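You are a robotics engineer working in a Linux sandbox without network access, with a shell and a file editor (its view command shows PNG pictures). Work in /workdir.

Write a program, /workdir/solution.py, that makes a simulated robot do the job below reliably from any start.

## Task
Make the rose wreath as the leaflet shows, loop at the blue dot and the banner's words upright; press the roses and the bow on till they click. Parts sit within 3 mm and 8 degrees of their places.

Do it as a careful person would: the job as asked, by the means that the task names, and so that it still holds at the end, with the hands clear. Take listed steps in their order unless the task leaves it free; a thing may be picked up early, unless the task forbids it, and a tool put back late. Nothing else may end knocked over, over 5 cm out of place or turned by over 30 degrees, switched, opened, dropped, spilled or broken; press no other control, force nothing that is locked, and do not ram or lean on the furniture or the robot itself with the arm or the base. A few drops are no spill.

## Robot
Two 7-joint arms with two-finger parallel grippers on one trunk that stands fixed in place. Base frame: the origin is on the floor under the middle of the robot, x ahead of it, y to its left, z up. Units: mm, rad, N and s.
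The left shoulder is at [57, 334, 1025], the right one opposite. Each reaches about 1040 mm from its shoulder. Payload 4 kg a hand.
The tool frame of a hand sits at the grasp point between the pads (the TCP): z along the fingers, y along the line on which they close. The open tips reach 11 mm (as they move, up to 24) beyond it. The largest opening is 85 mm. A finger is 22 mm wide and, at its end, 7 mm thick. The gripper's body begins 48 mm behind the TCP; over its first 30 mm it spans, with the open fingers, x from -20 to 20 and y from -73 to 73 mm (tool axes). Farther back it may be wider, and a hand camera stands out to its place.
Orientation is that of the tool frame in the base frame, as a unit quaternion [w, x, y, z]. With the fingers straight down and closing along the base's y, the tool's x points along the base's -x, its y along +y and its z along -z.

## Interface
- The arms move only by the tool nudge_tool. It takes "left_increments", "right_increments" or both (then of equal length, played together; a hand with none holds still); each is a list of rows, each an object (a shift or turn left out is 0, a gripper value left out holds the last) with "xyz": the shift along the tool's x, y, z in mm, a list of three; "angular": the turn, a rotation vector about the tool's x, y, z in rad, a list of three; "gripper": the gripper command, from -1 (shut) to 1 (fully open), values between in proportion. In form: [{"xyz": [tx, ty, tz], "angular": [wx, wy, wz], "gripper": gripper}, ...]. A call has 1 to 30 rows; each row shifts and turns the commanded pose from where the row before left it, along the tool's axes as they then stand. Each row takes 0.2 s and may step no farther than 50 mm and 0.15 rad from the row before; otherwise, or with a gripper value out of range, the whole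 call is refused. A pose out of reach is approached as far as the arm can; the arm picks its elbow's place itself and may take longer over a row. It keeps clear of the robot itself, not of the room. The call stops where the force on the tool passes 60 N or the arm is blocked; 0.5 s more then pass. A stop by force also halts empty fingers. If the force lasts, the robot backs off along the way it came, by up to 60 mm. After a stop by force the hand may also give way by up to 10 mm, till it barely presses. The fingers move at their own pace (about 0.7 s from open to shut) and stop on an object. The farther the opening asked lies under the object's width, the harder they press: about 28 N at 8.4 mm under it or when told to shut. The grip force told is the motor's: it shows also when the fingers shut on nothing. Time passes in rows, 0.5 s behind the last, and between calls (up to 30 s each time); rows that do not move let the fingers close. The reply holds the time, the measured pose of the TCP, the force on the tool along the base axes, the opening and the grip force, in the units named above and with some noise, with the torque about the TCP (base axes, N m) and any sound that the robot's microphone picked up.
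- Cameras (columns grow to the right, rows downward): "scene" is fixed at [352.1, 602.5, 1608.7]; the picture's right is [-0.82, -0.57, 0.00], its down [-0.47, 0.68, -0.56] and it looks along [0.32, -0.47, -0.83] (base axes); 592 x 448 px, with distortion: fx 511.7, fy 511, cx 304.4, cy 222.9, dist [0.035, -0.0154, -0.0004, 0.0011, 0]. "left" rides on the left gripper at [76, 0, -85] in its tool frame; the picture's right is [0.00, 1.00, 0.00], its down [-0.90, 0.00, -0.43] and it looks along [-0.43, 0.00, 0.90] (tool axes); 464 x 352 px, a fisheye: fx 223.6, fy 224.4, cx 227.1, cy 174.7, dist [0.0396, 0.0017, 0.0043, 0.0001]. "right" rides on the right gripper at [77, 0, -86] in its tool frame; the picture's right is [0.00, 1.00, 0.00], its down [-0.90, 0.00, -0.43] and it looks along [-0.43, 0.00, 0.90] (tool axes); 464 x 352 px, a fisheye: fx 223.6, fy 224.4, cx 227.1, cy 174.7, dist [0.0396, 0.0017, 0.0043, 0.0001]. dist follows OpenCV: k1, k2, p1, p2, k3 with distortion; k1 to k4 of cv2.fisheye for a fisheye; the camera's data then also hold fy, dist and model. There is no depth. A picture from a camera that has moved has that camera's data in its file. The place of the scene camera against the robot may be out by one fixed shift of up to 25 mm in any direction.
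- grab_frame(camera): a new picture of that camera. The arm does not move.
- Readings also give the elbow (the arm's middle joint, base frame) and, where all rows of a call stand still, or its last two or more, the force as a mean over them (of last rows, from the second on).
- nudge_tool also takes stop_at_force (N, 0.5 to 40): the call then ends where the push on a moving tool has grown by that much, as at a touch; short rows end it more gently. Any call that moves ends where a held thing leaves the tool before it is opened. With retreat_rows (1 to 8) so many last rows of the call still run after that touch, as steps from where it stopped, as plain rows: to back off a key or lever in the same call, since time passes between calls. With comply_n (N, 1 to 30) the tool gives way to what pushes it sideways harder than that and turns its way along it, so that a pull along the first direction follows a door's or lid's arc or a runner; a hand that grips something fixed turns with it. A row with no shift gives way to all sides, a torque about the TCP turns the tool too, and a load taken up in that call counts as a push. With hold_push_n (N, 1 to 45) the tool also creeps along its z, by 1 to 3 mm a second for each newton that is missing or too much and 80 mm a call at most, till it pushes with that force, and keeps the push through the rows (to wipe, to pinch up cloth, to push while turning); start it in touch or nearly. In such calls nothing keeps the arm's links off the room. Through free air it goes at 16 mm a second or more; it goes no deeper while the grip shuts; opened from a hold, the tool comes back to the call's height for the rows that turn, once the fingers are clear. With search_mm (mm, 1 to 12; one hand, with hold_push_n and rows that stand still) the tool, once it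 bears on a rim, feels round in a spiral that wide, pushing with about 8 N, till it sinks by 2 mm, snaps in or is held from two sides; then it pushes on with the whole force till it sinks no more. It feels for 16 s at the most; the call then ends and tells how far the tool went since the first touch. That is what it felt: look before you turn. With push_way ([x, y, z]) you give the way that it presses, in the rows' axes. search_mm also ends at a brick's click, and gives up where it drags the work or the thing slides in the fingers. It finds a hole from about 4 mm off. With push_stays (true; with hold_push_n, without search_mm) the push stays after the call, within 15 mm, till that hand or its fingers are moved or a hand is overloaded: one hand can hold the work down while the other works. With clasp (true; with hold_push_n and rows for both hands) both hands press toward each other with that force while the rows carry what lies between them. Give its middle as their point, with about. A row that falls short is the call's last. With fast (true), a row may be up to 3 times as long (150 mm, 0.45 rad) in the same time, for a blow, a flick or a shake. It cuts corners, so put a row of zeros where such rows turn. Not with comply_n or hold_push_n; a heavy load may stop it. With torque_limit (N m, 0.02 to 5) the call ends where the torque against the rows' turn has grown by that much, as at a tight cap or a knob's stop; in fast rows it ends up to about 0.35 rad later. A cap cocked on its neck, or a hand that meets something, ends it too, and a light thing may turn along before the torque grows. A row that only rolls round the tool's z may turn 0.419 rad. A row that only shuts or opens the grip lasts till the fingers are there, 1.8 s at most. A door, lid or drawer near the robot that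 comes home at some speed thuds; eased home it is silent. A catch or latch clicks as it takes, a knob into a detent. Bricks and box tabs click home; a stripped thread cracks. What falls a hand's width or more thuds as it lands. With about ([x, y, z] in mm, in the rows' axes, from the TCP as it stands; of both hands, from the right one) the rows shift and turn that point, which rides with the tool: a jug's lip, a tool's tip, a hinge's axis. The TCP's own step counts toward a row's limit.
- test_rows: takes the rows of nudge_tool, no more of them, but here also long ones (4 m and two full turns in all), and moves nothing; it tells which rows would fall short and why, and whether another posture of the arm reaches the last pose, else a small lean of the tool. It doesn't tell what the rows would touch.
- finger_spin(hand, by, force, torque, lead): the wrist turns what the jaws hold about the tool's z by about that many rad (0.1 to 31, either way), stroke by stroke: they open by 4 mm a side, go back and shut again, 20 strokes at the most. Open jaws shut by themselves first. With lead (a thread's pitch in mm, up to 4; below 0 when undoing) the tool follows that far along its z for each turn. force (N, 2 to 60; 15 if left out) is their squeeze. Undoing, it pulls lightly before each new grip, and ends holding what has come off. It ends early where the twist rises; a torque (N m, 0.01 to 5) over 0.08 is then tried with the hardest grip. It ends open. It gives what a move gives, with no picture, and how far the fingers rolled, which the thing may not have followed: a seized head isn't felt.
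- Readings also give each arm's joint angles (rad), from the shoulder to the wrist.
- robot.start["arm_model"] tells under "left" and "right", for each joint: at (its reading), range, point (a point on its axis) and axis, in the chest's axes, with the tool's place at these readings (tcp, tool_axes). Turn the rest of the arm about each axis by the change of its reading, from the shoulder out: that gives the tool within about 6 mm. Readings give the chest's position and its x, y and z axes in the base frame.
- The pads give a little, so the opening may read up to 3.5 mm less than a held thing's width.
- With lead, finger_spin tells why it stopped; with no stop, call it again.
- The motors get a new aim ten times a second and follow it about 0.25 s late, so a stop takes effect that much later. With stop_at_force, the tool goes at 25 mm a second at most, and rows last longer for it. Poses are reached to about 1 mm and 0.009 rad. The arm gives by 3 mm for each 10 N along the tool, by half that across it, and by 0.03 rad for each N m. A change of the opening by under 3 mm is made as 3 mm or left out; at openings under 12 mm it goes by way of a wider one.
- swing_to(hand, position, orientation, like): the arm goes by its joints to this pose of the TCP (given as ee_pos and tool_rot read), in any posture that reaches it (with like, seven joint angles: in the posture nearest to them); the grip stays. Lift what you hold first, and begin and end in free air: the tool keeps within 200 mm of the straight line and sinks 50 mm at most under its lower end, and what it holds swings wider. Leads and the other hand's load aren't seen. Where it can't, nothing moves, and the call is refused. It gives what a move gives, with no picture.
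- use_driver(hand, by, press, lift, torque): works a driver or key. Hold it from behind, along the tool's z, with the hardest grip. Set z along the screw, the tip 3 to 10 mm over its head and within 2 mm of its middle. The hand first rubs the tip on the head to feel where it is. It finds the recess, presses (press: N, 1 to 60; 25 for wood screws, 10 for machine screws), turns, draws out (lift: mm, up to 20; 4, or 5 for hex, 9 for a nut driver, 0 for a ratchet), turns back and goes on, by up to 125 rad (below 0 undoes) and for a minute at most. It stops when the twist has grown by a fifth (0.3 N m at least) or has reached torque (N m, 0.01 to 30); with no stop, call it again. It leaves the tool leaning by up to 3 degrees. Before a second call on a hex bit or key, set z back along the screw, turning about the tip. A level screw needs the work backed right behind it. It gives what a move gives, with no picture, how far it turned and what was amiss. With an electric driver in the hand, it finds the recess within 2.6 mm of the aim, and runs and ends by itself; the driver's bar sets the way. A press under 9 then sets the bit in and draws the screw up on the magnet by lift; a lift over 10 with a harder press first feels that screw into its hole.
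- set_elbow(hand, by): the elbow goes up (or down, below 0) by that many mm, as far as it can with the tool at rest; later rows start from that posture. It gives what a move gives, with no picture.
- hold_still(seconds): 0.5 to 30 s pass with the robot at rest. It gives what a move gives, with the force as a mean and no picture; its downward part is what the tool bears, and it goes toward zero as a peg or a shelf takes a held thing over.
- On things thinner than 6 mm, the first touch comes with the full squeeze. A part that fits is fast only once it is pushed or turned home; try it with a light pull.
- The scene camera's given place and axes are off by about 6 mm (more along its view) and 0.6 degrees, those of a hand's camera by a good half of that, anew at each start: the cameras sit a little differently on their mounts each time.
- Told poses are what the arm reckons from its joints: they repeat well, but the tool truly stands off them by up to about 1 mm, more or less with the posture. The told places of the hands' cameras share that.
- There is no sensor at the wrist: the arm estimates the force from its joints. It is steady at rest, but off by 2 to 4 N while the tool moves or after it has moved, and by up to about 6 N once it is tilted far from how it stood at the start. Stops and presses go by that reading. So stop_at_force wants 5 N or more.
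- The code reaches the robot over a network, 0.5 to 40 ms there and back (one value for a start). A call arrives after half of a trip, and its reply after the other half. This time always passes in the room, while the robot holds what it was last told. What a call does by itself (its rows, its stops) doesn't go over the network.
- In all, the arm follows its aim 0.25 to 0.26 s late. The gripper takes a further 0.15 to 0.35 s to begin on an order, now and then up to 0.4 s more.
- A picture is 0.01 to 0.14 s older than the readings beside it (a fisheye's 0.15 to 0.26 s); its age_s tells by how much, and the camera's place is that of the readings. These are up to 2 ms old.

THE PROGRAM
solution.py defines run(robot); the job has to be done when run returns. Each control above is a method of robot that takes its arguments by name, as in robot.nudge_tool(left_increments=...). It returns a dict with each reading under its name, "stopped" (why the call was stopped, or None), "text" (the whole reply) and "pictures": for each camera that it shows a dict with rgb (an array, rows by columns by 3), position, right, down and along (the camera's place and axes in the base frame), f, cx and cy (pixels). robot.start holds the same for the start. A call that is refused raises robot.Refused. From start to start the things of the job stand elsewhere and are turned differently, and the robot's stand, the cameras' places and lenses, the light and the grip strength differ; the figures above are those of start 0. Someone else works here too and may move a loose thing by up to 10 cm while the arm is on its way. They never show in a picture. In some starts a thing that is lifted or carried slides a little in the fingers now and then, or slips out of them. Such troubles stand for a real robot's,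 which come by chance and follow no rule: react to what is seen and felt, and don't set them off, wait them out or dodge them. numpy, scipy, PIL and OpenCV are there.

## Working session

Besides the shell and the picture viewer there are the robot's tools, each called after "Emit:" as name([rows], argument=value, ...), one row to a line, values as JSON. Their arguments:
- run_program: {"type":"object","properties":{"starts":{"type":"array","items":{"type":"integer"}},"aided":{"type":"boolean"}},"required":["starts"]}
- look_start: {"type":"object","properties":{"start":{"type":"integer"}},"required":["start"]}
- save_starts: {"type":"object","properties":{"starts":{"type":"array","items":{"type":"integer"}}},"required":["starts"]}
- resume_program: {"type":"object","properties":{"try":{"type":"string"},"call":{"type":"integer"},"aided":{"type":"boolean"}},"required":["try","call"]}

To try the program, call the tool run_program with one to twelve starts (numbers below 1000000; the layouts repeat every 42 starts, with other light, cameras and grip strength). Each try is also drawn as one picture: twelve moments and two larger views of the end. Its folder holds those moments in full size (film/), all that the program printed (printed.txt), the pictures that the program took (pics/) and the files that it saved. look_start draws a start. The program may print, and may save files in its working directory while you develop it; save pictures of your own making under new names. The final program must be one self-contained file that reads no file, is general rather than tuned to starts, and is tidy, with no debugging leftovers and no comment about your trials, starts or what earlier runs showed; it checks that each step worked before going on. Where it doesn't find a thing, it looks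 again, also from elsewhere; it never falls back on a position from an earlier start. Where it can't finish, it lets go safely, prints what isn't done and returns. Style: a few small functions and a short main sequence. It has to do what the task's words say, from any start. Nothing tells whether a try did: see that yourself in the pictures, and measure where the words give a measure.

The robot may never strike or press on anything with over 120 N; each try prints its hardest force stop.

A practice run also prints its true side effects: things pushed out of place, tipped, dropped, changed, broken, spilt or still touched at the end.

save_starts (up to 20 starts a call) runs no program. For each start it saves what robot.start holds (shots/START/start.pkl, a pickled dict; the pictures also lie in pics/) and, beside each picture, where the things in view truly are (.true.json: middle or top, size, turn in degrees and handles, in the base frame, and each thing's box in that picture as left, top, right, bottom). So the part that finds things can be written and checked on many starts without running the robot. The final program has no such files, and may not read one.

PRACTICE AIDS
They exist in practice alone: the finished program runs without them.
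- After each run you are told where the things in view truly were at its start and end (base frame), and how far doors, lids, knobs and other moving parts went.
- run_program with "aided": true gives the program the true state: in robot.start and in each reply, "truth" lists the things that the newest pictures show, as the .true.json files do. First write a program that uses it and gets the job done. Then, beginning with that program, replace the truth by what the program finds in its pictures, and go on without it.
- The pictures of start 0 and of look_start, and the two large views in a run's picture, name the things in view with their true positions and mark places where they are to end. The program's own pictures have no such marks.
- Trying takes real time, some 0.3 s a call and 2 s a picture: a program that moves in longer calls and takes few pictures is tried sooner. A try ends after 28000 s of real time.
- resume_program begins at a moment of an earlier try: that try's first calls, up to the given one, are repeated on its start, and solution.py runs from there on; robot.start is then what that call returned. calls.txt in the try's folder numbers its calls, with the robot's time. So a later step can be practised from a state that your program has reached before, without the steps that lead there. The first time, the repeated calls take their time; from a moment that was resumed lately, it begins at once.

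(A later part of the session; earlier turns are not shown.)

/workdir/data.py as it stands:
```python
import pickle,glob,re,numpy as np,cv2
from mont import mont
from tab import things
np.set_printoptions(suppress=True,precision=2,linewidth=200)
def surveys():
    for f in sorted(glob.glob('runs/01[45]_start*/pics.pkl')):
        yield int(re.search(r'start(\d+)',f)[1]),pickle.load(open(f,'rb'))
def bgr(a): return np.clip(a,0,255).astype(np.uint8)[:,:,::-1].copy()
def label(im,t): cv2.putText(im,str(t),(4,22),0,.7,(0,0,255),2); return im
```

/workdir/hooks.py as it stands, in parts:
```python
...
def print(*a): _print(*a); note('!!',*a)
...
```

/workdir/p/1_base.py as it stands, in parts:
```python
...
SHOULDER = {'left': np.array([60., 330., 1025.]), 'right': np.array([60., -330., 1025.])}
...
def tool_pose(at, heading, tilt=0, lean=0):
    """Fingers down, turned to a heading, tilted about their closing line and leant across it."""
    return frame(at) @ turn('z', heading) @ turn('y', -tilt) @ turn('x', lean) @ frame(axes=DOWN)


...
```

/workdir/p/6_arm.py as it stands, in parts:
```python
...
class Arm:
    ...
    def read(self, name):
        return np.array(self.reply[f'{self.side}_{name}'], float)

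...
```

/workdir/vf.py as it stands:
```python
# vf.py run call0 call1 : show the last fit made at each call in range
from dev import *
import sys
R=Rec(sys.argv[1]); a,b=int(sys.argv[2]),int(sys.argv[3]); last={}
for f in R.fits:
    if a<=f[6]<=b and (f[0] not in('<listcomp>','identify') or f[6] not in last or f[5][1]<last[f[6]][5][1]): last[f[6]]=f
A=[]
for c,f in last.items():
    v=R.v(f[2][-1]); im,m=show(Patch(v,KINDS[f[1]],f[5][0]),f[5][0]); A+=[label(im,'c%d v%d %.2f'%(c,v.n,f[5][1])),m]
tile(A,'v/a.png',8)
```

Emit:
run_program(starts=[32,0,2,17,4,36])

```text
start 32: the program ran to its end; ended at 802 s after 590 calls; force stops 0; side effects: none; picture: runs/022_start32/film.png
truly, at the start (base frame, mm): wreath hoop middle [525.0, 8.0, 765.0], turned -89.0 degrees; greeting banner middle [635.0, 305.0, 769.0], turned -90.0 degrees; hanging loop middle [541.0, 216.0, 769.0], turned 180.0 degrees; leaf pair middle [425.0, 397.0, 768.0], turned -90.0 degrees; leaf pair middle [425.0, 305.0, 768.0], turned -90.0 degrees; leaf pair middle [425.0, 213.0, 768.0], turned -90.0 degrees; leaf pair middle [483.0, 397.0, 768.0], turned -90.0 degrees; leaf pair middle [483.0, 305.0, 768.0], turned -90.0 degrees; leaf pair middle [483.0, 213.0, 768.0], turned -90.0 degrees; leaf pair middle [541.0, 397.0, 768.0], turned -90.0 degrees; leaf pair middle [541.0, 305.0, 768.0], turned -90.0 degrees; wreath rose middle [519.0, -267.0, 774.0], turned -171.0 degrees; wreath rose middle [443.0, -190.0, 774.0], turned 103.0 degrees; wreath rose middle [672.0, -290.0, 774.0], turned 139.0 degrees; wreath rose middle [464.0, -396.0, 774.0], turned -61.0 degrees; wreath rose middle [551.0, -370.0, 774.0], turned -90.0 degrees
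truly, at the end (base frame, mm): wreath hoop middle [526.0, 6.0, 765.0], turned -88.0 degrees; greeting banner middle [542.0, 6.0, 761.0], turned -88.0 degrees; hanging loop middle [638.0, 9.0, 765.0], turned -88.0 degrees; leaf pair middle [439.0, -30.0, 767.0], turned -138.0 degrees; leaf pair middle [437.0, 34.0, 767.0], turned -178.0 degrees; leaf pair middle [538.0, 97.0, 767.0], turned -78.0 degrees; leaf pair middle [481.0, -77.0, 767.0], turned -98.0 degrees; leaf pair middle [544.0, -85.0, 767.0], turned -58.0 degrees; leaf pair middle [598.0, -52.0, 767.0], turned -18.0 degrees; leaf pair middle [594.0, 67.0, 767.0], turned -117.0 degrees; leaf pair middle [476.0, 84.0, 767.0], turned -37.0 degrees; wreath rose middle [595.0, 68.0, 789.0], turned -139.0 degrees; wreath rose middle [539.0, 98.0, 789.0], turned 130.0 degrees; wreath rose middle [476.0, 85.0, 789.0], turned -177.0 degrees; wreath rose middle [545.0, -85.0, 789.0], turned -2.0 degrees; wreath rose middle [439.0, -29.0, 789.0], turned -41.0 degrees

start 0: the program ran to its end; ended at 643 s after 470 calls; force stops 0; side effects: none; picture: runs/022_start0/film.png
truly, at the start (base frame, mm): wreath hoop middle [693.0, 67.0, 765.0], turned -90.0 degrees; greeting banner middle [790.0, 344.0, 769.0], turned -93.0 degrees; hanging loop middle [691.0, 260.0, 769.0], turned 177.0 degrees; leaf pair middle [585.0, 447.0, 768.0], turned -93.0 degrees; leaf pair middle [580.0, 355.0, 768.0], turned -93.0 degrees; leaf pair middle [575.0, 263.0, 768.0], turned -93.0 degrees; leaf pair middle [643.0, 444.0, 768.0], turned -93.0 degrees; leaf pair middle [638.0, 352.0, 768.0], turned -93.0 degrees; leaf pair middle [633.0, 260.0, 768.0], turned -93.0 degrees; leaf pair middle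 [701.0, 441.0, 768.0], turned -93.0 degrees; leaf pair middle [696.0, 349.0, 768.0], turned -93.0 degrees; wreath rose middle [674.0, -269.0, 774.0], turned 123.0 degrees; wreath rose middle [574.0, -117.0, 774.0], turned 135.0 degrees; wreath rose middle [833.0, -239.0, 774.0], turned 122.0 degrees; wreath rose middle [586.0, -329.0, 774.0], turned -95.0 degrees; wreath rose middle [662.0, -356.0, 774.0], turned -17.0 degrees
truly, at the end (base frame, mm): wreath hoop middle [611.0, 66.0, 765.0], turned -91.0 degrees; greeting banner middle [628.0, 66.0, 761.0], turned -91.0 degrees; hanging loop middle [723.0, 64.0, 765.0], turned -91.0 degrees; leaf pair middle [625.0, -26.0, 767.0], turned -62.0 degrees; leaf pair middle [680.0, 4.0, 767.0], turned -22.0 degrees; leaf pair middle [566.0, 147.0, 767.0], turned -41.0 degrees; leaf pair middle [523.0, 37.0, 767.0], turned -141.0 degrees; leaf pair middle [683.0, 124.0, 767.0], turned -122.0 degrees; leaf pair middle [563.0, -14.0, 767.0], turned 79.0 degrees; wreath rose middle [684.0, 124.0, 791.0], turned 25.0 degrees; wreath rose middle [574.0, -117.0, 774.0], turned 135.0 degrees; wreath rose middle [833.0, -239.0, 774.0], turned 122.0 degrees; wreath rose middle [586.0, -329.0, 774.0], turned -95.0 degrees; wreath rose middle [662.0, -356.0, 774.0], turned -17.0 degrees; wreath rose middle [765.0, -109.0, 774.0], turned -48.0 degrees; wreath rose middle [706.0, -182.0, 774.0], turned -1.0 degrees
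white rose, peg 1: the right arm did not get to [685. 123. 845.]
white rose, peg 1: the right arm did not get to [ 775. -115.  890.]
white rose, peg 1: the right arm did not get to [ 760. -118.  821.]
white rose, peg 1: the right arm did not get to [ 759. -118.  821.]
white rose, peg 1: the right arm did not get to [ 754. -115.  821.]
white rose, peg 1: the right arm did not get to [ 759. -118.  821.]
white rose, peg 1: the right arm did not get to [ 761. -119.  821.]
Stopped: the white rose for peg 1 could not be put on

start 2: the program ran to its end; ended at 999 s after 760 calls; force stops 0; side effects: none; picture: runs/022_start2/film.png
truly, at the start (base frame, mm): wreath hoop middle [519.0, -136.0, 765.0], turned -93.0 degrees; greeting banner middle [649.0, 158.0, 769.0], turned -88.0 degrees; hanging loop middle [557.0, 66.0, 769.0], turned -178.0 degrees; leaf pair middle [436.0, 244.0, 768.0], turned -88.0 degrees; leaf pair middle [439.0, 152.0, 768.0], turned -88.0 degrees; leaf pair middle [441.0, 60.0, 768.0], turned -88.0 degrees; leaf pair middle [494.0, 246.0, 768.0], turned -88.0 degrees; leaf pair middle [497.0, 154.0, 768.0], turned -88.0 degrees; leaf pair middle [499.0, 62.0, 768.0], turned -88.0 degrees; leaf pair middle [552.0, 247.0, 768.0], turned -88.0 degrees; leaf pair middle [555.0, 155.0, 768.0], turned -88.0 degrees; wreath rose middle [559.0, -482.0, 774.0], turned -108.0 degrees; wreath rose middle [402.0, -351.0, 774.0], turned 127.0 degrees; wreath rose middle [594.0, -383.0, 774.0], turned 169.0 degrees; wreath rose middle [399.0, -509.0, 774.0], turned 176.0 degrees; wreath rose middle [533.0, -570.0, 774.0], turned -132.0 degrees
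truly, at the end (base frame, mm): wreath hoop middle [521.0, -140.0, 765.0], turned -93.0 degrees; greeting banner middle [538.0, -140.0, 761.0], turned -93.0 degrees; hanging loop middle [633.0, -145.0, 765.0], turned -93.0 degrees; leaf pair middle [479.0, -58.0, 767.0], turned -42.0 degrees; leaf pair middle [432.0, -168.0, 775.0], turned -141.0 degrees; leaf pair middle [471.0, -219.0, 767.0], turned -103.0 degrees; leaf pair middle [433.0, -168.0, 767.0], turned -159.0 degrees; leaf pair middle [541.0, -50.0, 767.0], turned -82.0 degrees; leaf pair middle [595.0, -84.0, 767.0], turned -123.0 degrees; leaf pair middle [436.0, -104.0, 767.0], turned 177.0 degrees; leaf pair middle [533.0, -232.0, 767.0], turned -62.0 degrees; wreath rose middle [559.0, -482.0, 774.0], turned -108.0 degrees; wreath rose middle [402.0, -351.0, 774.0], turned 127.0 degrees; wreath rose middle [594.0, -383.0, 774.0], turned 169.0 degrees; wreath rose middle [399.0, -509.0, 774.0], turned 176.0 degrees; wreath rose middle [533.0, -570.0, 774.0], turned -132.0 degrees
leaf pair, peg 5: the left arm did not get to [ 476. -150.  814.]
leaf pair, peg 5: the left arm did not get to [ 433. -164.  808.]
leaf pair, peg 8: no loose leaf pair is to be seen
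leaf pair, peg 8: no loose leaf pair is to be seen
leaf pair, peg 8: no loose leaf pair is to be seen
leaf pair, peg 8: no loose leaf pair is to be seen
leaf pair, peg 8: no loose leaf pair is to be seen
leaf pair, peg 8: no loose leaf pair is to be seen
leaf pair, peg 8: no loose leaf pair is to be seen
Stopped: the leaf pair for peg 8 could not be put on

start 17: the program ran to its end; ended at 587 s after 404 calls; force stops 0; side effects: none; picture: runs/022_start17/film.png
truly, at the start (base frame, mm): wreath hoop middle [578.0, 70.0, 765.0], turned -92.0 degrees; greeting banner middle [635.0, 355.0, 769.0], turned -90.0 degrees; hanging loop middle [541.0, 266.0, 769.0], turned 180.0 degrees; leaf pair middle [425.0, 447.0, 768.0], turned -90.0 degrees; leaf pair middle [425.0, 355.0, 768.0], turned -90.0 degrees; leaf pair middle [425.0, 263.0, 768.0], turned -90.0 degrees; leaf pair middle [483.0, 447.0, 768.0], turned -90.0 degrees; leaf pair middle [483.0, 355.0, 768.0], turned -90.0 degrees; leaf pair middle [483.0, 263.0, 768.0], turned -90.0 degrees; leaf pair middle [541.0, 447.0, 768.0], turned -90.0 degrees; leaf pair middle [541.0, 355.0, 768.0], turned -90.0 degrees; wreath rose middle [487.0, -181.0, 774.0], turned -104.0 degrees; wreath rose middle [437.0, -110.0, 774.0], turned 94.0 degrees; wreath rose middle [610.0, -249.0, 774.0], turned -99.0 degrees; wreath rose middle [462.0, -299.0, 774.0], turned -15.0 degrees; wreath rose middle [544.0, -276.0, 774.0], turned -104.0 degrees
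truly, at the end (base frame, mm): wreath hoop middle [578.0, 72.0, 765.0], turned -91.0 degrees; greeting banner middle [594.0, 72.0, 761.0], turned -91.0 degrees; hanging loop middle [689.0, 69.0, 765.0], turned -93.0 degrees; leaf pair middle [491.0, 105.0, 767.0], turned -1.0 degrees; leaf pair middle [490.0, 42.0, 767.0], turned -141.0 degrees; leaf pair middle [530.0, -8.0, 767.0], turned -101.0 degrees; leaf pair middle [592.0, -20.0, 767.0], turned -62.0 degrees; leaf pair middle [648.0, 10.0, 767.0], turned -21.0 degrees; leaf pair middle [650.0, 130.0, 767.0], turned -121.0 degrees; wreath rose middle [560.0, -198.0, 774.0], turned -169.0 degrees; wreath rose middle [437.0, -110.0, 774.0], turned 94.0 degrees; wreath rose middle [610.0, -249.0, 774.0], turned -99.0 degrees; wreath rose middle [461.0, -300.0, 774.0], turned -14.0 degrees; wreath rose middle [544.0, -276.0, 774.0], turned -104.0 degrees; wreath rose middle [650.0, 130.0, 791.0], turned -9.0 degrees; wreath rose middle [507.0, -118.0, 774.0], turned -12.0 degrees
white rose, peg 1: the right arm did not get to [653. 130. 845.]
white rose, peg 1: the right arm did not get to [ 878. -304.  890.]
white rose, peg 1: the right arm did not get to [ 804. -175.  890.]
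white rose, peg 1: the white rose has slid in the fingers
white rose, peg 1: the white rose has slid in the fingers
white rose, peg 1: the right arm did not get to [650. 129. 827.]
Stopped: the white rose for peg 1 could not be put on

start 4: the program ran to its end; ended at 545 s after 377 calls; force stops 0; side effects: wreath rose is still touched; picture: runs/022_start4/film.png
truly, at the start (base frame, mm): wreath hoop middle [642.0, 68.0, 765.0], turned -90.0 degrees; greeting banner middle [681.0, 356.0, 769.0], turned -90.0 degrees; hanging loop middle [587.0, 267.0, 769.0], turned 180.0 degrees; leaf pair middle [472.0, 448.0, 768.0], turned -90.0 degrees; leaf pair middle [471.0, 356.0, 768.0], turned -90.0 degrees; leaf pair middle [471.0, 264.0, 768.0], turned -90.0 degrees; leaf pair middle [530.0, 448.0, 768.0], turned -90.0 degrees; leaf pair middle [529.0, 356.0, 768.0], turned -90.0 degrees; leaf pair middle [529.0, 264.0, 768.0], turned -90.0 degrees; leaf pair middle [588.0, 448.0, 768.0], turned -90.0 degrees; leaf pair middle [587.0, 356.0, 768.0], turned -90.0 degrees; wreath rose middle [573.0, -214.0, 774.0], turned 180.0 degrees; wreath rose middle [450.0, -157.0, 774.0], turned 178.0 degrees; wreath rose middle [638.0, -214.0, 774.0], turned -105.0 degrees; wreath rose middle [478.0, -373.0, 774.0], turned 109.0 degrees; wreath rose middle [550.0, -363.0, 774.0], turned -76.0 degrees
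truly, at the end (base frame, mm): wreath hoop middle [606.0, 66.0, 765.0], turned -91.0 degrees; greeting banner middle [622.0, 66.0, 761.0], turned -91.0 degrees; hanging loop middle [717.0, 64.0, 765.0], turned -91.0 degrees; leaf pair middle [676.0, 5.0, 767.0], turned -22.0 degrees; leaf pair middle [518.0, 36.0, 767.0], turned -141.0 degrees; leaf pair middle [558.0, -14.0, 767.0], turned -101.0 degrees; leaf pair middle [561.0, 147.0, 767.0], turned -40.0 degrees; leaf pair middle [520.0, 99.0, 767.0], turned -1.0 degrees; leaf pair middle [620.0, -26.0, 767.0], turned -61.0 degrees; leaf pair middle [624.0, 157.0, 767.0], turned 99.0 degrees; leaf pair middle [678.0, 125.0, 767.0], turned -122.0 degrees; wreath rose middle [422.0, -451.0, 988.0], turned 164.0 degrees; wreath rose middle [450.0, -157.0, 774.0], turned 178.0 degrees; wreath rose middle [638.0, -214.0, 774.0], turned -105.0 degrees; wreath rose middle [478.0, -373.0, 774.0], turned 109.0 degrees; wreath rose middle [550.0, -363.0, 774.0], turned -76.0 degrees
white rose, peg 1: the white rose is not on its peg
white rose, peg 1: the white rose is not on its peg
white rose, peg 1: the right arm did not get to [679. 124. 845.]
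white rose, peg 1: the right arm did not get to [678. 123. 827.]
Stopped: the right arm did not get to [ 511. -289.  802.]

start 36: the program ran to its end; ended at 667 s after 482 calls; force stops 0; side effects: none; picture: runs/022_start36/film.png
truly, at the start (base frame, mm): wreath hoop middle [651.0, 64.0, 765.0], turned -85.0 degrees; greeting banner middle [742.0, 350.0, 769.0], turned -92.0 degrees; hanging loop middle [645.0, 264.0, 769.0], turned 178.0 degrees; leaf pair middle [535.0, 448.0, 768.0], turned -92.0 degrees; leaf pair middle [532.0, 356.0, 768.0], turned -92.0 degrees; leaf pair middle [529.0, 264.0, 768.0], turned -92.0 degrees; leaf pair middle [593.0, 446.0, 768.0], turned -92.0 degrees; leaf pair middle [590.0, 354.0, 768.0], turned -92.0 degrees; leaf pair middle [587.0, 262.0, 768.0], turned -92.0 degrees; leaf pair middle [651.0, 444.0, 768.0], turned -92.0 degrees; leaf pair middle [648.0, 353.0, 768.0], turned -92.0 degrees; wreath rose middle [631.0, -256.0, 774.0], turned 55.0 degrees; wreath rose middle [571.0, -153.0, 774.0], turned -90.0 degrees; wreath rose middle [784.0, -260.0, 774.0], turned 5.0 degrees; wreath rose middle [480.0, -356.0, 768.0], turned -64.0 degrees; wreath rose middle [645.0, -362.0, 774.0], turned 46.0 degrees
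truly, at the end (base frame, mm): wreath hoop middle [611.0, 65.0, 765.0], turned -86.0 degrees; greeting banner middle [627.0, 66.0, 761.0], turned -86.0 degrees; hanging loop middle [723.0, 74.0, 765.0], turned -86.0 degrees; leaf pair middle [521.0, 89.0, 767.0], turned -175.0 degrees; leaf pair middle [678.0, 130.0, 767.0], turned -116.0 degrees; leaf pair middle [527.0, 26.0, 767.0], turned -136.0 degrees; leaf pair middle [687.0, 10.0, 767.0], turned -16.0 degrees; leaf pair middle [572.0, -19.0, 767.0], turned -96.0 degrees; leaf pair middle [634.0, -25.0, 767.0], turned -56.0 degrees; wreath rose middle [678.0, 130.0, 791.0], turned -39.0 degrees; wreath rose middle [571.0, -153.0, 774.0], turned -90.0 degrees; wreath rose middle [784.0, -260.0, 774.0], turned 5.0 degrees; wreath rose middle [480.0, -356.0, 768.0], turned -64.0 degrees; wreath rose middle [645.0, -362.0, 774.0], turned 46.0 degrees; wreath rose middle [783.0, -156.0, 774.0], turned -93.0 degrees; wreath rose middle [660.0, -105.0, 774.0], turned 6.0 degrees
white rose, peg 1: the right arm did not get to [678. 129. 845.]
white rose, peg 1: the right arm did not get to [ 793. -159.  890.]
white rose, peg 1: the right arm did not get to [ 854. -168.  890.]
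white rose, peg 1: the right arm did not get to [ 778. -164.  821.]
white rose, peg 1: the right arm did not get to [ 776. -163.  821.]
white rose, peg 1: the right arm did not get to [ 774. -161.  821.]
white rose, peg 1: the right arm did not get to [ 779. -165.  821.]
Stopped: the white rose for peg 1 could not be put on
```

```bash
cd /workdir; for s in 0 2 17 4 36; do echo == $s; grep -B3 "OOR" runs/022_start$s/log.txt | grep -v "turns\|hoop\|^--" | cut -c1-330 | sed 's/ hand out of reach, approached as far as the arm can//' | head -9; grep swung runs/022_start$s/log.txt; done; grep -A30 "===== bow" runs/022_start32/log.txt | grep -v "turns\|hoop"
```

```text
== 0
c294 in hand [-1.4 1.3 -1.7] <2.1 -0.9 1.1|2.1 -3.6 -1.4> 0.10
c294 on peg <-1.8 -0.8 3.0|-117.8 -6.7 -1.9>
c298    event None None OOR right: row 5 (row 5: joint 4 at its end (1 is at the shoulder); short by 1.0 mm and 0.105 rad)[-1.037, 0.356, -0.951, 1.747, 0.309, 1.199, 2.353][0.588, 1.379, -0.265, 0.061, 0.183, 1.56, 0.515]
c298 !! white rose, peg 1: the right arm did not get to [685. 123. 845.]
c301    event None None OOR right: row 3 (row 3: joint 4 at its end (1 is at the shoulder); short by 5.0 mm and 0.035 rad)[-1.037, 0.356, -0.951, 1.747, 0.309, 1.199, 2.353][0.56, 1.339, -0.176, 0.038, 0.108, 1.681, 0.723]
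c301 !! white rose, peg 1: the right arm did not get to [ 775. -115.  890.]
c302    event None None OOR right: row 4 (row 4: joint 4 at its end (1 is at the shoulder); short by 7.0 mm and 0.0 rad)[-1.037, 0.356, -0.951, 1.747, 0.309, 1.199, 2.353][0.562, 1.319, -0.108, 0.021, 0.04, 1.71, 0.723]
c329 plan white rose <764.1 -111.0 759.0|62.0 4.6 -5.5> 0.13 True 2.25 [-28.0 20.0 0.0]
c331    view 88 right [751.9 -101.8 819.1] [-28.0 20.1 0.1]
c1 swung [-0.5 0.5 -0.9 1.5 0.4 1.3 2.4]
c3 swung [-0.5 0.5 -0.9 1.5 0.4 1.3 2.4]
== 2
c201 plan leaf pair <433.1 -165.9 770.5|35.0 -5.0 28.2> 0.11 False 24.28 [35.0 5.0 16.2]
c203    view 58 left [438.5 -183.1 825.5] [34.9 5.0 16.1]
c203 plan leaf pair <430.8 -166.1 775.9|34.9 -5.8 40.9> 0.06 False 83.75 [80.1 -37.0 42.6]
c204    event None None OOR left: row 9 (row 9: joint 4, 6 at its end (1 is at the shoulder); short by 4.0 mm and 0.07 rad)[0.778, 1.431, -0.351, 0.035, 0.059, 2.058, 1.395][-0.545, 0.232, -0.278, 1.756, 0.075, 1.161, 2.599]
c204 !! leaf pair, peg 5: the left arm did not get to [ 476. -150.  814.]
c205    event None None OOR left: row 2 (row 2: joint 4, 6 at its end (1 is at the shoulder); short by 8.0 mm and 0.0 rad)[0.778, 1.426, -0.367, 0.031, 0.072, 2.059, 1.391][-0.545, 0.232, -0.278, 1.756, 0.075, 1.161, 2.599]
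c1 swung [-0.5 0.5 -0.9 1.5 0.4 1.3 2.4]
c3 swung [-0.5 0.5 -0.9 1.5 0.4 1.3 2.5]
== 17
c302 in hand [-0.9 -0.6 -1.0] <-0.9 -0.9 0.8|-1.8 1.6 -2.1> 0.14
c302 on peg <-1.7 1.0 2.3|-77.4 2.2 -3.3>
c306    event None None OOR right: row 6 (row 6: joint 4 at its end (1 is at the shoulder); short by 2.0 mm and 0.07 rad)[-0.635, 0.243, -0.384, 1.752, 0.096, 1.162, 2.578][0.639, 1.382, -0.215, 0.042, 0.175, 1.655, 0.62]
c306 !! white rose, peg 1: the right arm did not get to [653. 130. 845.]
c309    event None None OOR right: row 4 (row 4: joint 4 at its end (1 is at the shoulder); short by 23.0 mm and 0.07 rad)[-0.635, 0.243, -0.384, 1.752, 0.096, 1.162, 2.578][0.559, 1.328, -0.009, 0.047, 0.035, 1.766, 0.937]
c309 !! white rose, peg 1: the right arm did not get to [ 878. -304.  890.]
c310    event None None OOR right: row 4 (row 4: joint 4 at its end (1 is at the shoulder); short by 7.0 mm and 0.0 rad)[-0.635, 0.243, -0.384, 1.752, 0.096, 1.162, 2.578][0.56, 1.307, 0.066, 0.037, -0.038, 1.792, 0.939]
c312    event None None OOR right: row 1 (row 1: joint 4 at its end (1 is at the shoulder); short by 11.0 mm and 0.052 rad)[-0.635, 0.243, -0.384, 1.752, 0.096, 1.162, 2.578][0.552, 1.306, 0.091, 0.04, -0.047, 1.796, 1.0]
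c312 !! white rose, peg 1: the right arm did not get to [ 804. -175.  890.]
c1 swung [-0.5 0.5 -0.9 1.5 0.4 1.3 2.4]
c3 swung [-0.5 0.5 -0.9 1.5 0.4 1.3 2.4]
== 4
c354 in hand [-2.2 -0.1 -1.8] <-0.7 -2.5 1.1|-0.2 1.2 -2.4> 0.14
c354 on peg <-3.7 -1.2 3.0|-60.2 1.4 -2.9>
c358    event None None OOR right: row 5 (row 5: joint 4 at its end (1 is at the shoulder); short by 3.0 mm and 0.105 rad)[-0.908, 0.305, -0.754, 1.744, 0.225, 1.18, 2.45][0.578, 1.386, -0.363, 0.052, 0.25, 1.587, 0.756]
c1 swung [-0.5 0.5 -0.9 1.5 0.4 1.3 2.4]
c3 swung [-0.5 0.5 -0.9 1.5 0.4 1.3 2.4]
== 36
c320 in hand [-1.0 1.6 -1.9] <2.2 -0.6 1.5|2.0 -4.1 -1.4> 0.09
c320 on peg <-0.8 -1.1 3.8|-115.9 -6.4 -2.3>
c324    event None None OOR right: row 5 (row 5: joint 4 at its end (1 is at the shoulder); short by 2.0 mm and 0.052 rad)[-0.86, 0.291, -0.695, 1.742, 0.204, 1.183, 2.464][0.604, 1.389, -0.202, 0.033, 0.126, 1.592, 0.607]
c324 !! white rose, peg 1: the right arm did not get to [678. 129. 845.]
c327    event None None OOR right: row 4 (row 4: joint 4 at its end (1 is at the shoulder); short by 19.0 mm and 0.105 rad)[-0.86, 0.291, -0.695, 1.742, 0.206, 1.183, 2.464][0.555, 1.335, -0.093, 0.042, 0.03, 1.702, 0.871]
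c327 !! white rose, peg 1: the right arm did not get to [ 793. -159.  890.]
c328    event None None OOR right: row 4 (row 4: joint 4 at its end (1 is at the shoulder); short by 7.0 mm and 0.0 rad)[-0.86, 0.291, -0.695, 1.742, 0.204, 1.183, 2.464][0.559, 1.312, -0.019, 0.033, -0.038, 1.726, 0.871]
c333    view 79 right [731.0 -418.0 879.7] [-142.1 0.0 -0.3]
c335    event None None OOR right: row 6 (row 6: joint 4 at its end (1 is at the shoulder); short by 14.0 mm and 0.105 rad)[-0.86, 0.291, -0.695, 1.742, 0.204, 1.183, 2.464][0.03, 1.326, 0.14, 0.038, -0.002, 1.82, 1.229]
c1 swung [-0.5 0.5 -0.9 1.5 0.4 1.3 2.4]
c3 swung [-0.5 0.5 -0.9 1.5 0.4 1.3 2.4]
c540 ===== bow 0 t 730.80
c543    view 115 right [698.9 -378.7 875.7] [-33.9 10.1 0.3]
c543 plan bow <678.7 -365.4 757.7|-74.9 -1.4 0.1> 0.03 True 0.27 [-74.9 -0.0 0.0]
c545    view 116 right [678.3 -364.5 823.7] [-74.8 -0.2 0.1]
c545 plan bow <679.1 -365.5 756.0|-74.4 -0.0 -0.0> 0.05 True 0.00 [-74.4 -0.0 0.0]
c550 gripped 16.80 14.00
c553    view 117 right [615.3 9.9 828.8] [-87.5 -0.3 0.2]
c553 in hand [-0.8 -0.2 -0.3] <0.8 -0.2 0.3|0.8 -1.8 1.0> 0.06
c556 probe 0 [0.0 0.0 0.0] 3.18 [-0.2 0.2 3.6]
c560 probe 1 [-0.0 1.5 -0.0] 3.77 [0.0 -0.5 5.2]
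c565 probe 2 [1.3 0.8 0.0] 3.86 [-0.4 -0.8 5.5]
c568 probe 3 [1.3 -0.7 0.1] 3.44 [-0.3 -1.1 5.1]
c573 probe 4 [0.0 -1.5 0.0] 3.20 [0.8 -0.5 3.3]
c578 probe 5 [-1.3 -0.8 -0.0] 0.70 [0.6 1.1 -0.8]
c579 seated 1.20 [1.2 1.7 -0.9]
c580    view 118 right [617.0 9.0 811.2] [-89.2 -1.9 -0.9]
c580 in hand [-0.1 -0.0 -0.5] <0.1 -0.0 0.5|-0.4 -1.1 0.5> 0.06
c580 on peg <2.4 -1.6 3.4|-1.0 -1.2 0.5>
c585    event None snap 
c585 press 7 0.30 [-1.4 -0.4 7.8] 1
c588    view 119 right [617.5 10.9 835.2] [-89.2 -0.0 -0.1]
c588 check <0.8 -0.4 0.2|0.3 -0.8 -0.2> 0.07
c590 end t 802.00
```

View /workdir/runs/022_start32/film.png

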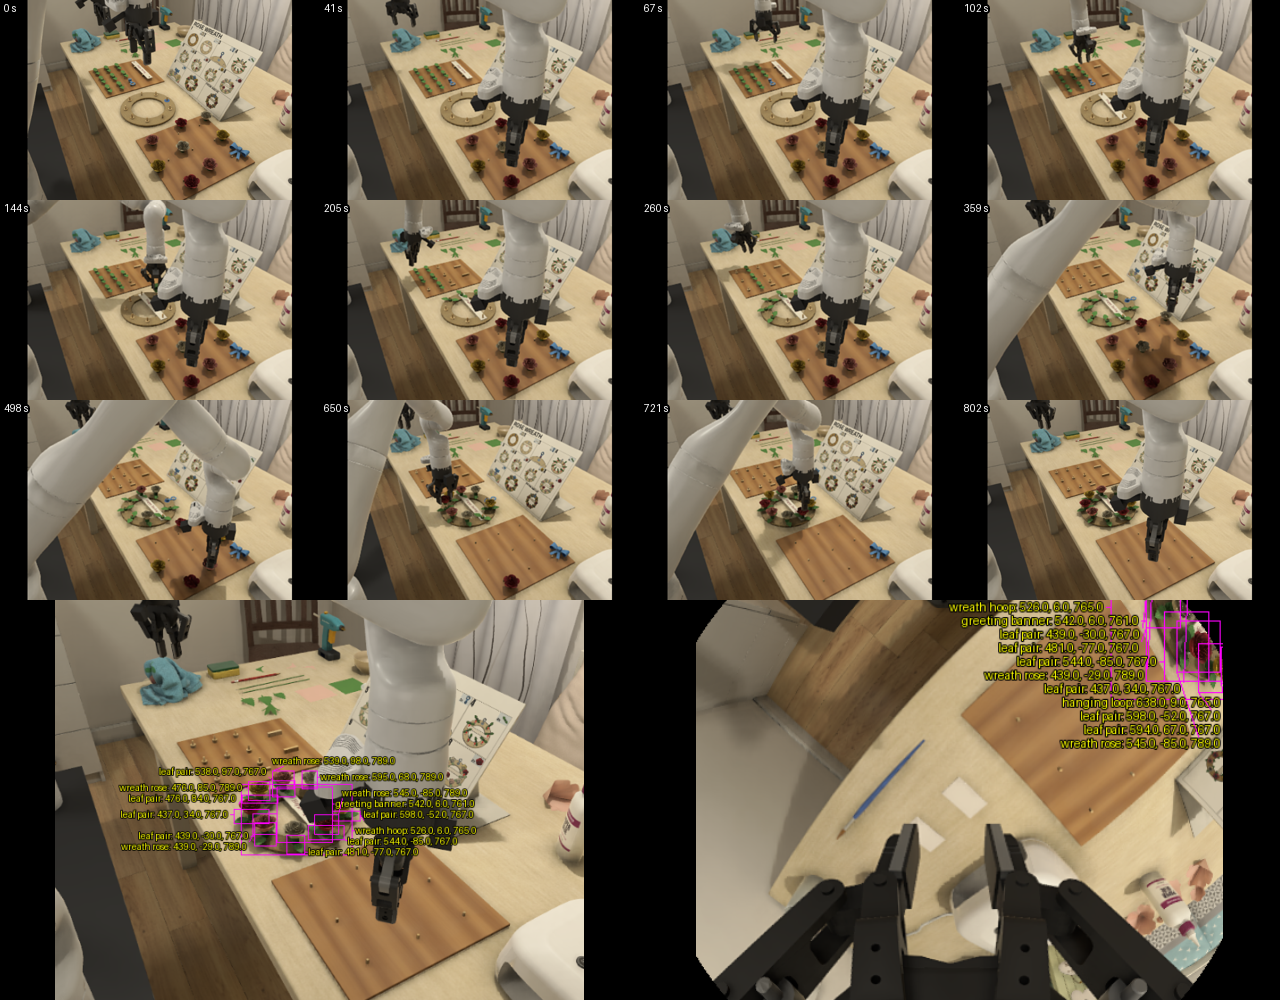

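```bash
cd /workdir; grep -B6 "did not get to \[ 760. -118" runs/022_start0/log.txt | cut -c1-250 | head -8; grep -B8 "did not get to \[650. 129. 827" runs/022_start17/log.txt | cut -c1-250;  grep -B12 "leaf pair, peg 5: the left arm did not get to \[ 476" runs/022_start2/log.txt | cut -c1-200; grep -B22 -A3 "is not on its peg" runs/022_start4/log.txt | grep -v turns| cut -c1-200 | head -30; cat > t21.py <<'E'
from dev import *
for p in (tool_pose([760,-118,821],-28,20),tool_pose([760,-118,821],-28,0),tool_pose([751.9,-101.8,819.1],-28,20)):
    print(np.linalg.norm(p[:3,3]-309.5*p[:3,2]-SHOULDER['right']))
E
python t21.py
```

```text
c326    view 86 right [621.8 -342.1 923.8] [-30.3 10.1 0.1]
c329    view 87 right [774.1 -116.0 889.3] [-30.4 20.0 -0.3]
c329 plan white rose <764.1 -111.0 759.0|62.0 4.6 -5.5> 0.13 True 2.25 [-28.0 20.0 0.0]
c331    view 88 right [751.9 -101.8 819.1] [-28.0 20.1 0.1]
c331 plan white rose <765.0 -109.6 756.0|60.7 -0.0 -0.0> 0.12 True 1.79 [-119.3 -15.0 0.0]
c332    event None None OOR right hand out of reach, approached as far as the arm can: row 8 (row 8: joint 4 at its end (1 is at the shoulder); short by 2.0 mm and 0.052 rad)[-1.035, 0.356, -0.951, 1.747, 0.309, 1.199, 2.353][0.346, 1.379, -0.185, 0.
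c332 !! white rose, peg 1: the right arm did not get to [ 760. -118.  821.]
c380 turns []
c380 in hand [-4.6 0.9 -4.4] <-5.0 1.9 3.6|-1.0 14.5 1.9> 0.31
c380 !! white rose, peg 1: the white rose has slid in the fingers
c388    view 95 right [517.2 -203.6 880.8] [-165.6 -0.0 0.1]
c388 plan white rose <558.7 -187.0 757.3|44.2 0.1 0.5> 0.02 True 1.00 [-135.8 -10.0 0.0]
c390    view 96 right [554.4 -191.7 820.5] [-136.0 -10.1 0.0]
c390 plan white rose <558.6 -187.1 756.0|43.9 0.0 0.0> 0.03 True 0.79 [-136.1 -10.0 -0.0]
c395 gripped 42.90 6.90
c397 !! white rose, peg 1: the right arm did not get to [650. 129. 827.]
c193 on peg <-0.3 0.2 15.5|-179.7 -0.2 0.2>
c196    view 55 left [430.9 -167.9 841.0] [36.7 -0.7 0.1]
c196 hoop [55] [518.9 -140.5 356.6] 76
c196 turns []
c196 check <-5.5 3.3 0.0|-0.9 0.4 -0.1> 0.20
c199    view 56 left [467.1 -140.0 864.7] [36.7 0.0 -0.1]
c199 plan leaf pair <434.8 -167.9 761.2|35.1 -0.4 2.0> 0.16 True 0.33 [35.1 -0.0 0.0]
c201    view 57 left [434.8 -168.7 819.3] [35.0 0.0 -0.1]
c201 plan leaf pair <433.1 -165.9 770.5|35.0 -5.0 28.2> 0.11 False 24.28 [35.0 5.0 16.2]
c203    view 58 left [438.5 -183.1 825.5] [34.9 5.0 16.1]
c203 plan leaf pair <430.8 -166.1 775.9|34.9 -5.8 40.9> 0.06 False 83.75 [80.1 -37.0 42.6]
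c204    event None None OOR left hand out of reach, approached as far as the arm can: row 9 (row 9: joint 4, 6 at its end (1 is at the shoulder); short by 4.0 mm and 0.07 rad)[0.778, 1.431, -0.351, 0.
c204 !! leaf pair, peg 5: the left arm did not get to [ 476. -150.  814.]
c276 check <0.3 1.5 0.0|-0.1 0.2 -0.0> 0.11
c276 ===== white rose 1 t 387.30
c280    view 77 right [586.2 -193.8 920.7] [-44.9 0.1 -0.0]
c282    view 78 right [726.9 -173.3 923.8] [-44.8 10.2 0.0]
c284    view 79 right [727.0 -333.7 923.4] [-44.9 10.1 0.0]
c286    view 80 right [587.5 -353.7 920.5] [-44.7 0.0 -0.1]
c289    view 81 right [708.2 -169.5 887.3] [-45.1 10.1 0.2]
c289 plan white rose <688.3 -151.6 756.1|20.3 0.6 -0.7> 0.02 True 1.27 [-54.7 -15.0 0.0]
c291    view 82 right [694.7 -159.0 821.0] [-54.7 -15.0 -0.2]
c291 plan white rose <688.7 -150.2 756.0|20.6 0.0 -0.0> 0.04 True 1.26 [-54.4 -15.0 0.0]
c298 gripped 42.90 11.70
c301    view 83 right [676.3 120.7 825.4] [-126.2 -15.0 -0.2]
c301 hoop [83] [606.3 66.9 -1.4] 43
c301 in hand [-0.8 0.9 -0.7] <1.1 -0.7 0.4|-0.5 -2.1 -1.4> 0.09
c305 probe 0 [0.0 0.0 0.0] -0.40 [0.7 0.0 0.4]
c306 seated -0.30 [0.2 0.1 -0.5]
c307    view 84 right [676.5 123.0 807.2] [-126.5 -15.0 0.1]
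c307 hoop [84] [606.1 66.7 -1.4] 41
c307 in hand [-2.6 1.1 -2.8] <2.1 -2.9 1.9|-0.5 -3.5 -3.0> 0.12
c307 on peg <-4.0 -2.8 4.1|-91.1 -5.8 -4.3>
c307 !! white rose, peg 1: the white rose is not on its peg
c315    view 85 right [481.1 -322.3 880.4] [-135.0 -0.2 0.1]
c315 plan white rose <512.8 -289.4 757.0|13.1 0.3 -0.2> 0.02 True 1.38 [-121.9 -15.0 0.0]
c317    view 86 right [507.6 -297.9 820.6] [-122.0 -15.1 -0.0]
c317 plan white rose <512.7 -289.6 756.0|12.7 0.0 -0.0> 0.02 True 1.27 [-122.3 -15.0 0.0]
c323 gripped 41.40 8.00
c326    view 87 right [676.4 121.6 825.0] [-126.5 -15.1 0.1]
c326 hoop [87] [606.3 66.3 -1.4] 42
c326 in hand [-1.5 0.0 -0.9] <-1.2 -1.2 0.5|1.6 2.6 -0.8> 0.09
c330 probe 0 [0.0 0.0 0.0] -0.22 [0.1 -0.2 -0.3]
666.2659108477175
738.9683687411796
665.2556121550961
```

```bash
cd /workdir; grep -B14 "c193 on peg" runs/022_start2/log.txt | cut -c1-200; python vf.py 022_start4 299 360; cp v/a.png v/b.png; python - <<'E'
import re,glob,numpy as np,collections
for f in sorted(glob.glob('/workdir/runs/022*/log.txt')):
    o=[]
    for blk in open(f).read().split('===== ')[1:]:
        p=re.findall(r'probe (\d+) \[(.*?)\]',blk); s=re.findall(r'seated (\S+)',blk)
        o.append(blk[0]+':'+(p[-1][0] if p else '-')+('(%s)'%s[-1] if s and abs(float(s[-1]))>1.5 else ''))
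    print(f[14:25],*o)
E
```

```text
c181    view 52 left [494.2 244.3 821.2] [91.4 0.1 0.0]
c181 plan leaf pair <494.4 245.0 762.0|91.2 0.0 -0.0> 0.07 True 0.00 [91.2 -0.0 0.0]
c184 gripped 15.80 34.50
c187    view 53 left [429.7 -166.6 818.3] [36.3 0.3 -0.2]
c187 hoop [53] [519.3 -140.3 356.6] 63
c187 turns []
c187 in hand [-0.6 0.1 0.2] <0.6 0.1 -0.2|0.1 -0.8 0.0> 0.06
c191 probe 0 [0.0 0.0 0.0] 1.00 [-0.1 0.7 4.7]
c192    event stopped in row 4 (left hand): the force on the tool changed by as much as was asked; the commanded pose now lies on the row's line, as far along as the tool got None 
c192 seated 14.70 [-0.6 0.1 3.4]
c193    view 54 left [431.5 -167.5 803.8] [36.8 -0.7 0.1]
c193 hoop [54] [519.2 -140.6 356.6] 60
c193 turns []
c193 in hand [0.1 -0.0 0.0] <-0.1 -0.0 -0.0|0.1 -0.3 0.0> 0.04
c193 on peg <-0.3 0.2 15.5|-179.7 -0.2 0.2>
022_start0/ b:0 l:0 l:0 l:0 l:0 l:0 l:0 l:0 l:0 l:0 w:2
022_start17 b:0 l:0 l:0 l:0 l:0 l:0 l:0 l:0 l:1 l:0 w:4
022_start2/ b:0 l:0 l:0 l:0 l:0 l:2 l:2(7.50) l:0 l:0 l:-
022_start32 b:0 l:0 l:0 l:0 l:0 l:0 l:0 l:0 l:0 l:2 w:0 w:0 p:3 p:5 y:0 y:0 r:4 r:1 b:5
022_start36 b:5 l:0 l:0 l:0 l:0 l:0 l:0 l:0 l:0 l:0 w:3
022_start4/ b:0 l:0 l:0 l:0 l:0 l:0 l:0 l:0 l:0 l:0(1.74) w:0
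```

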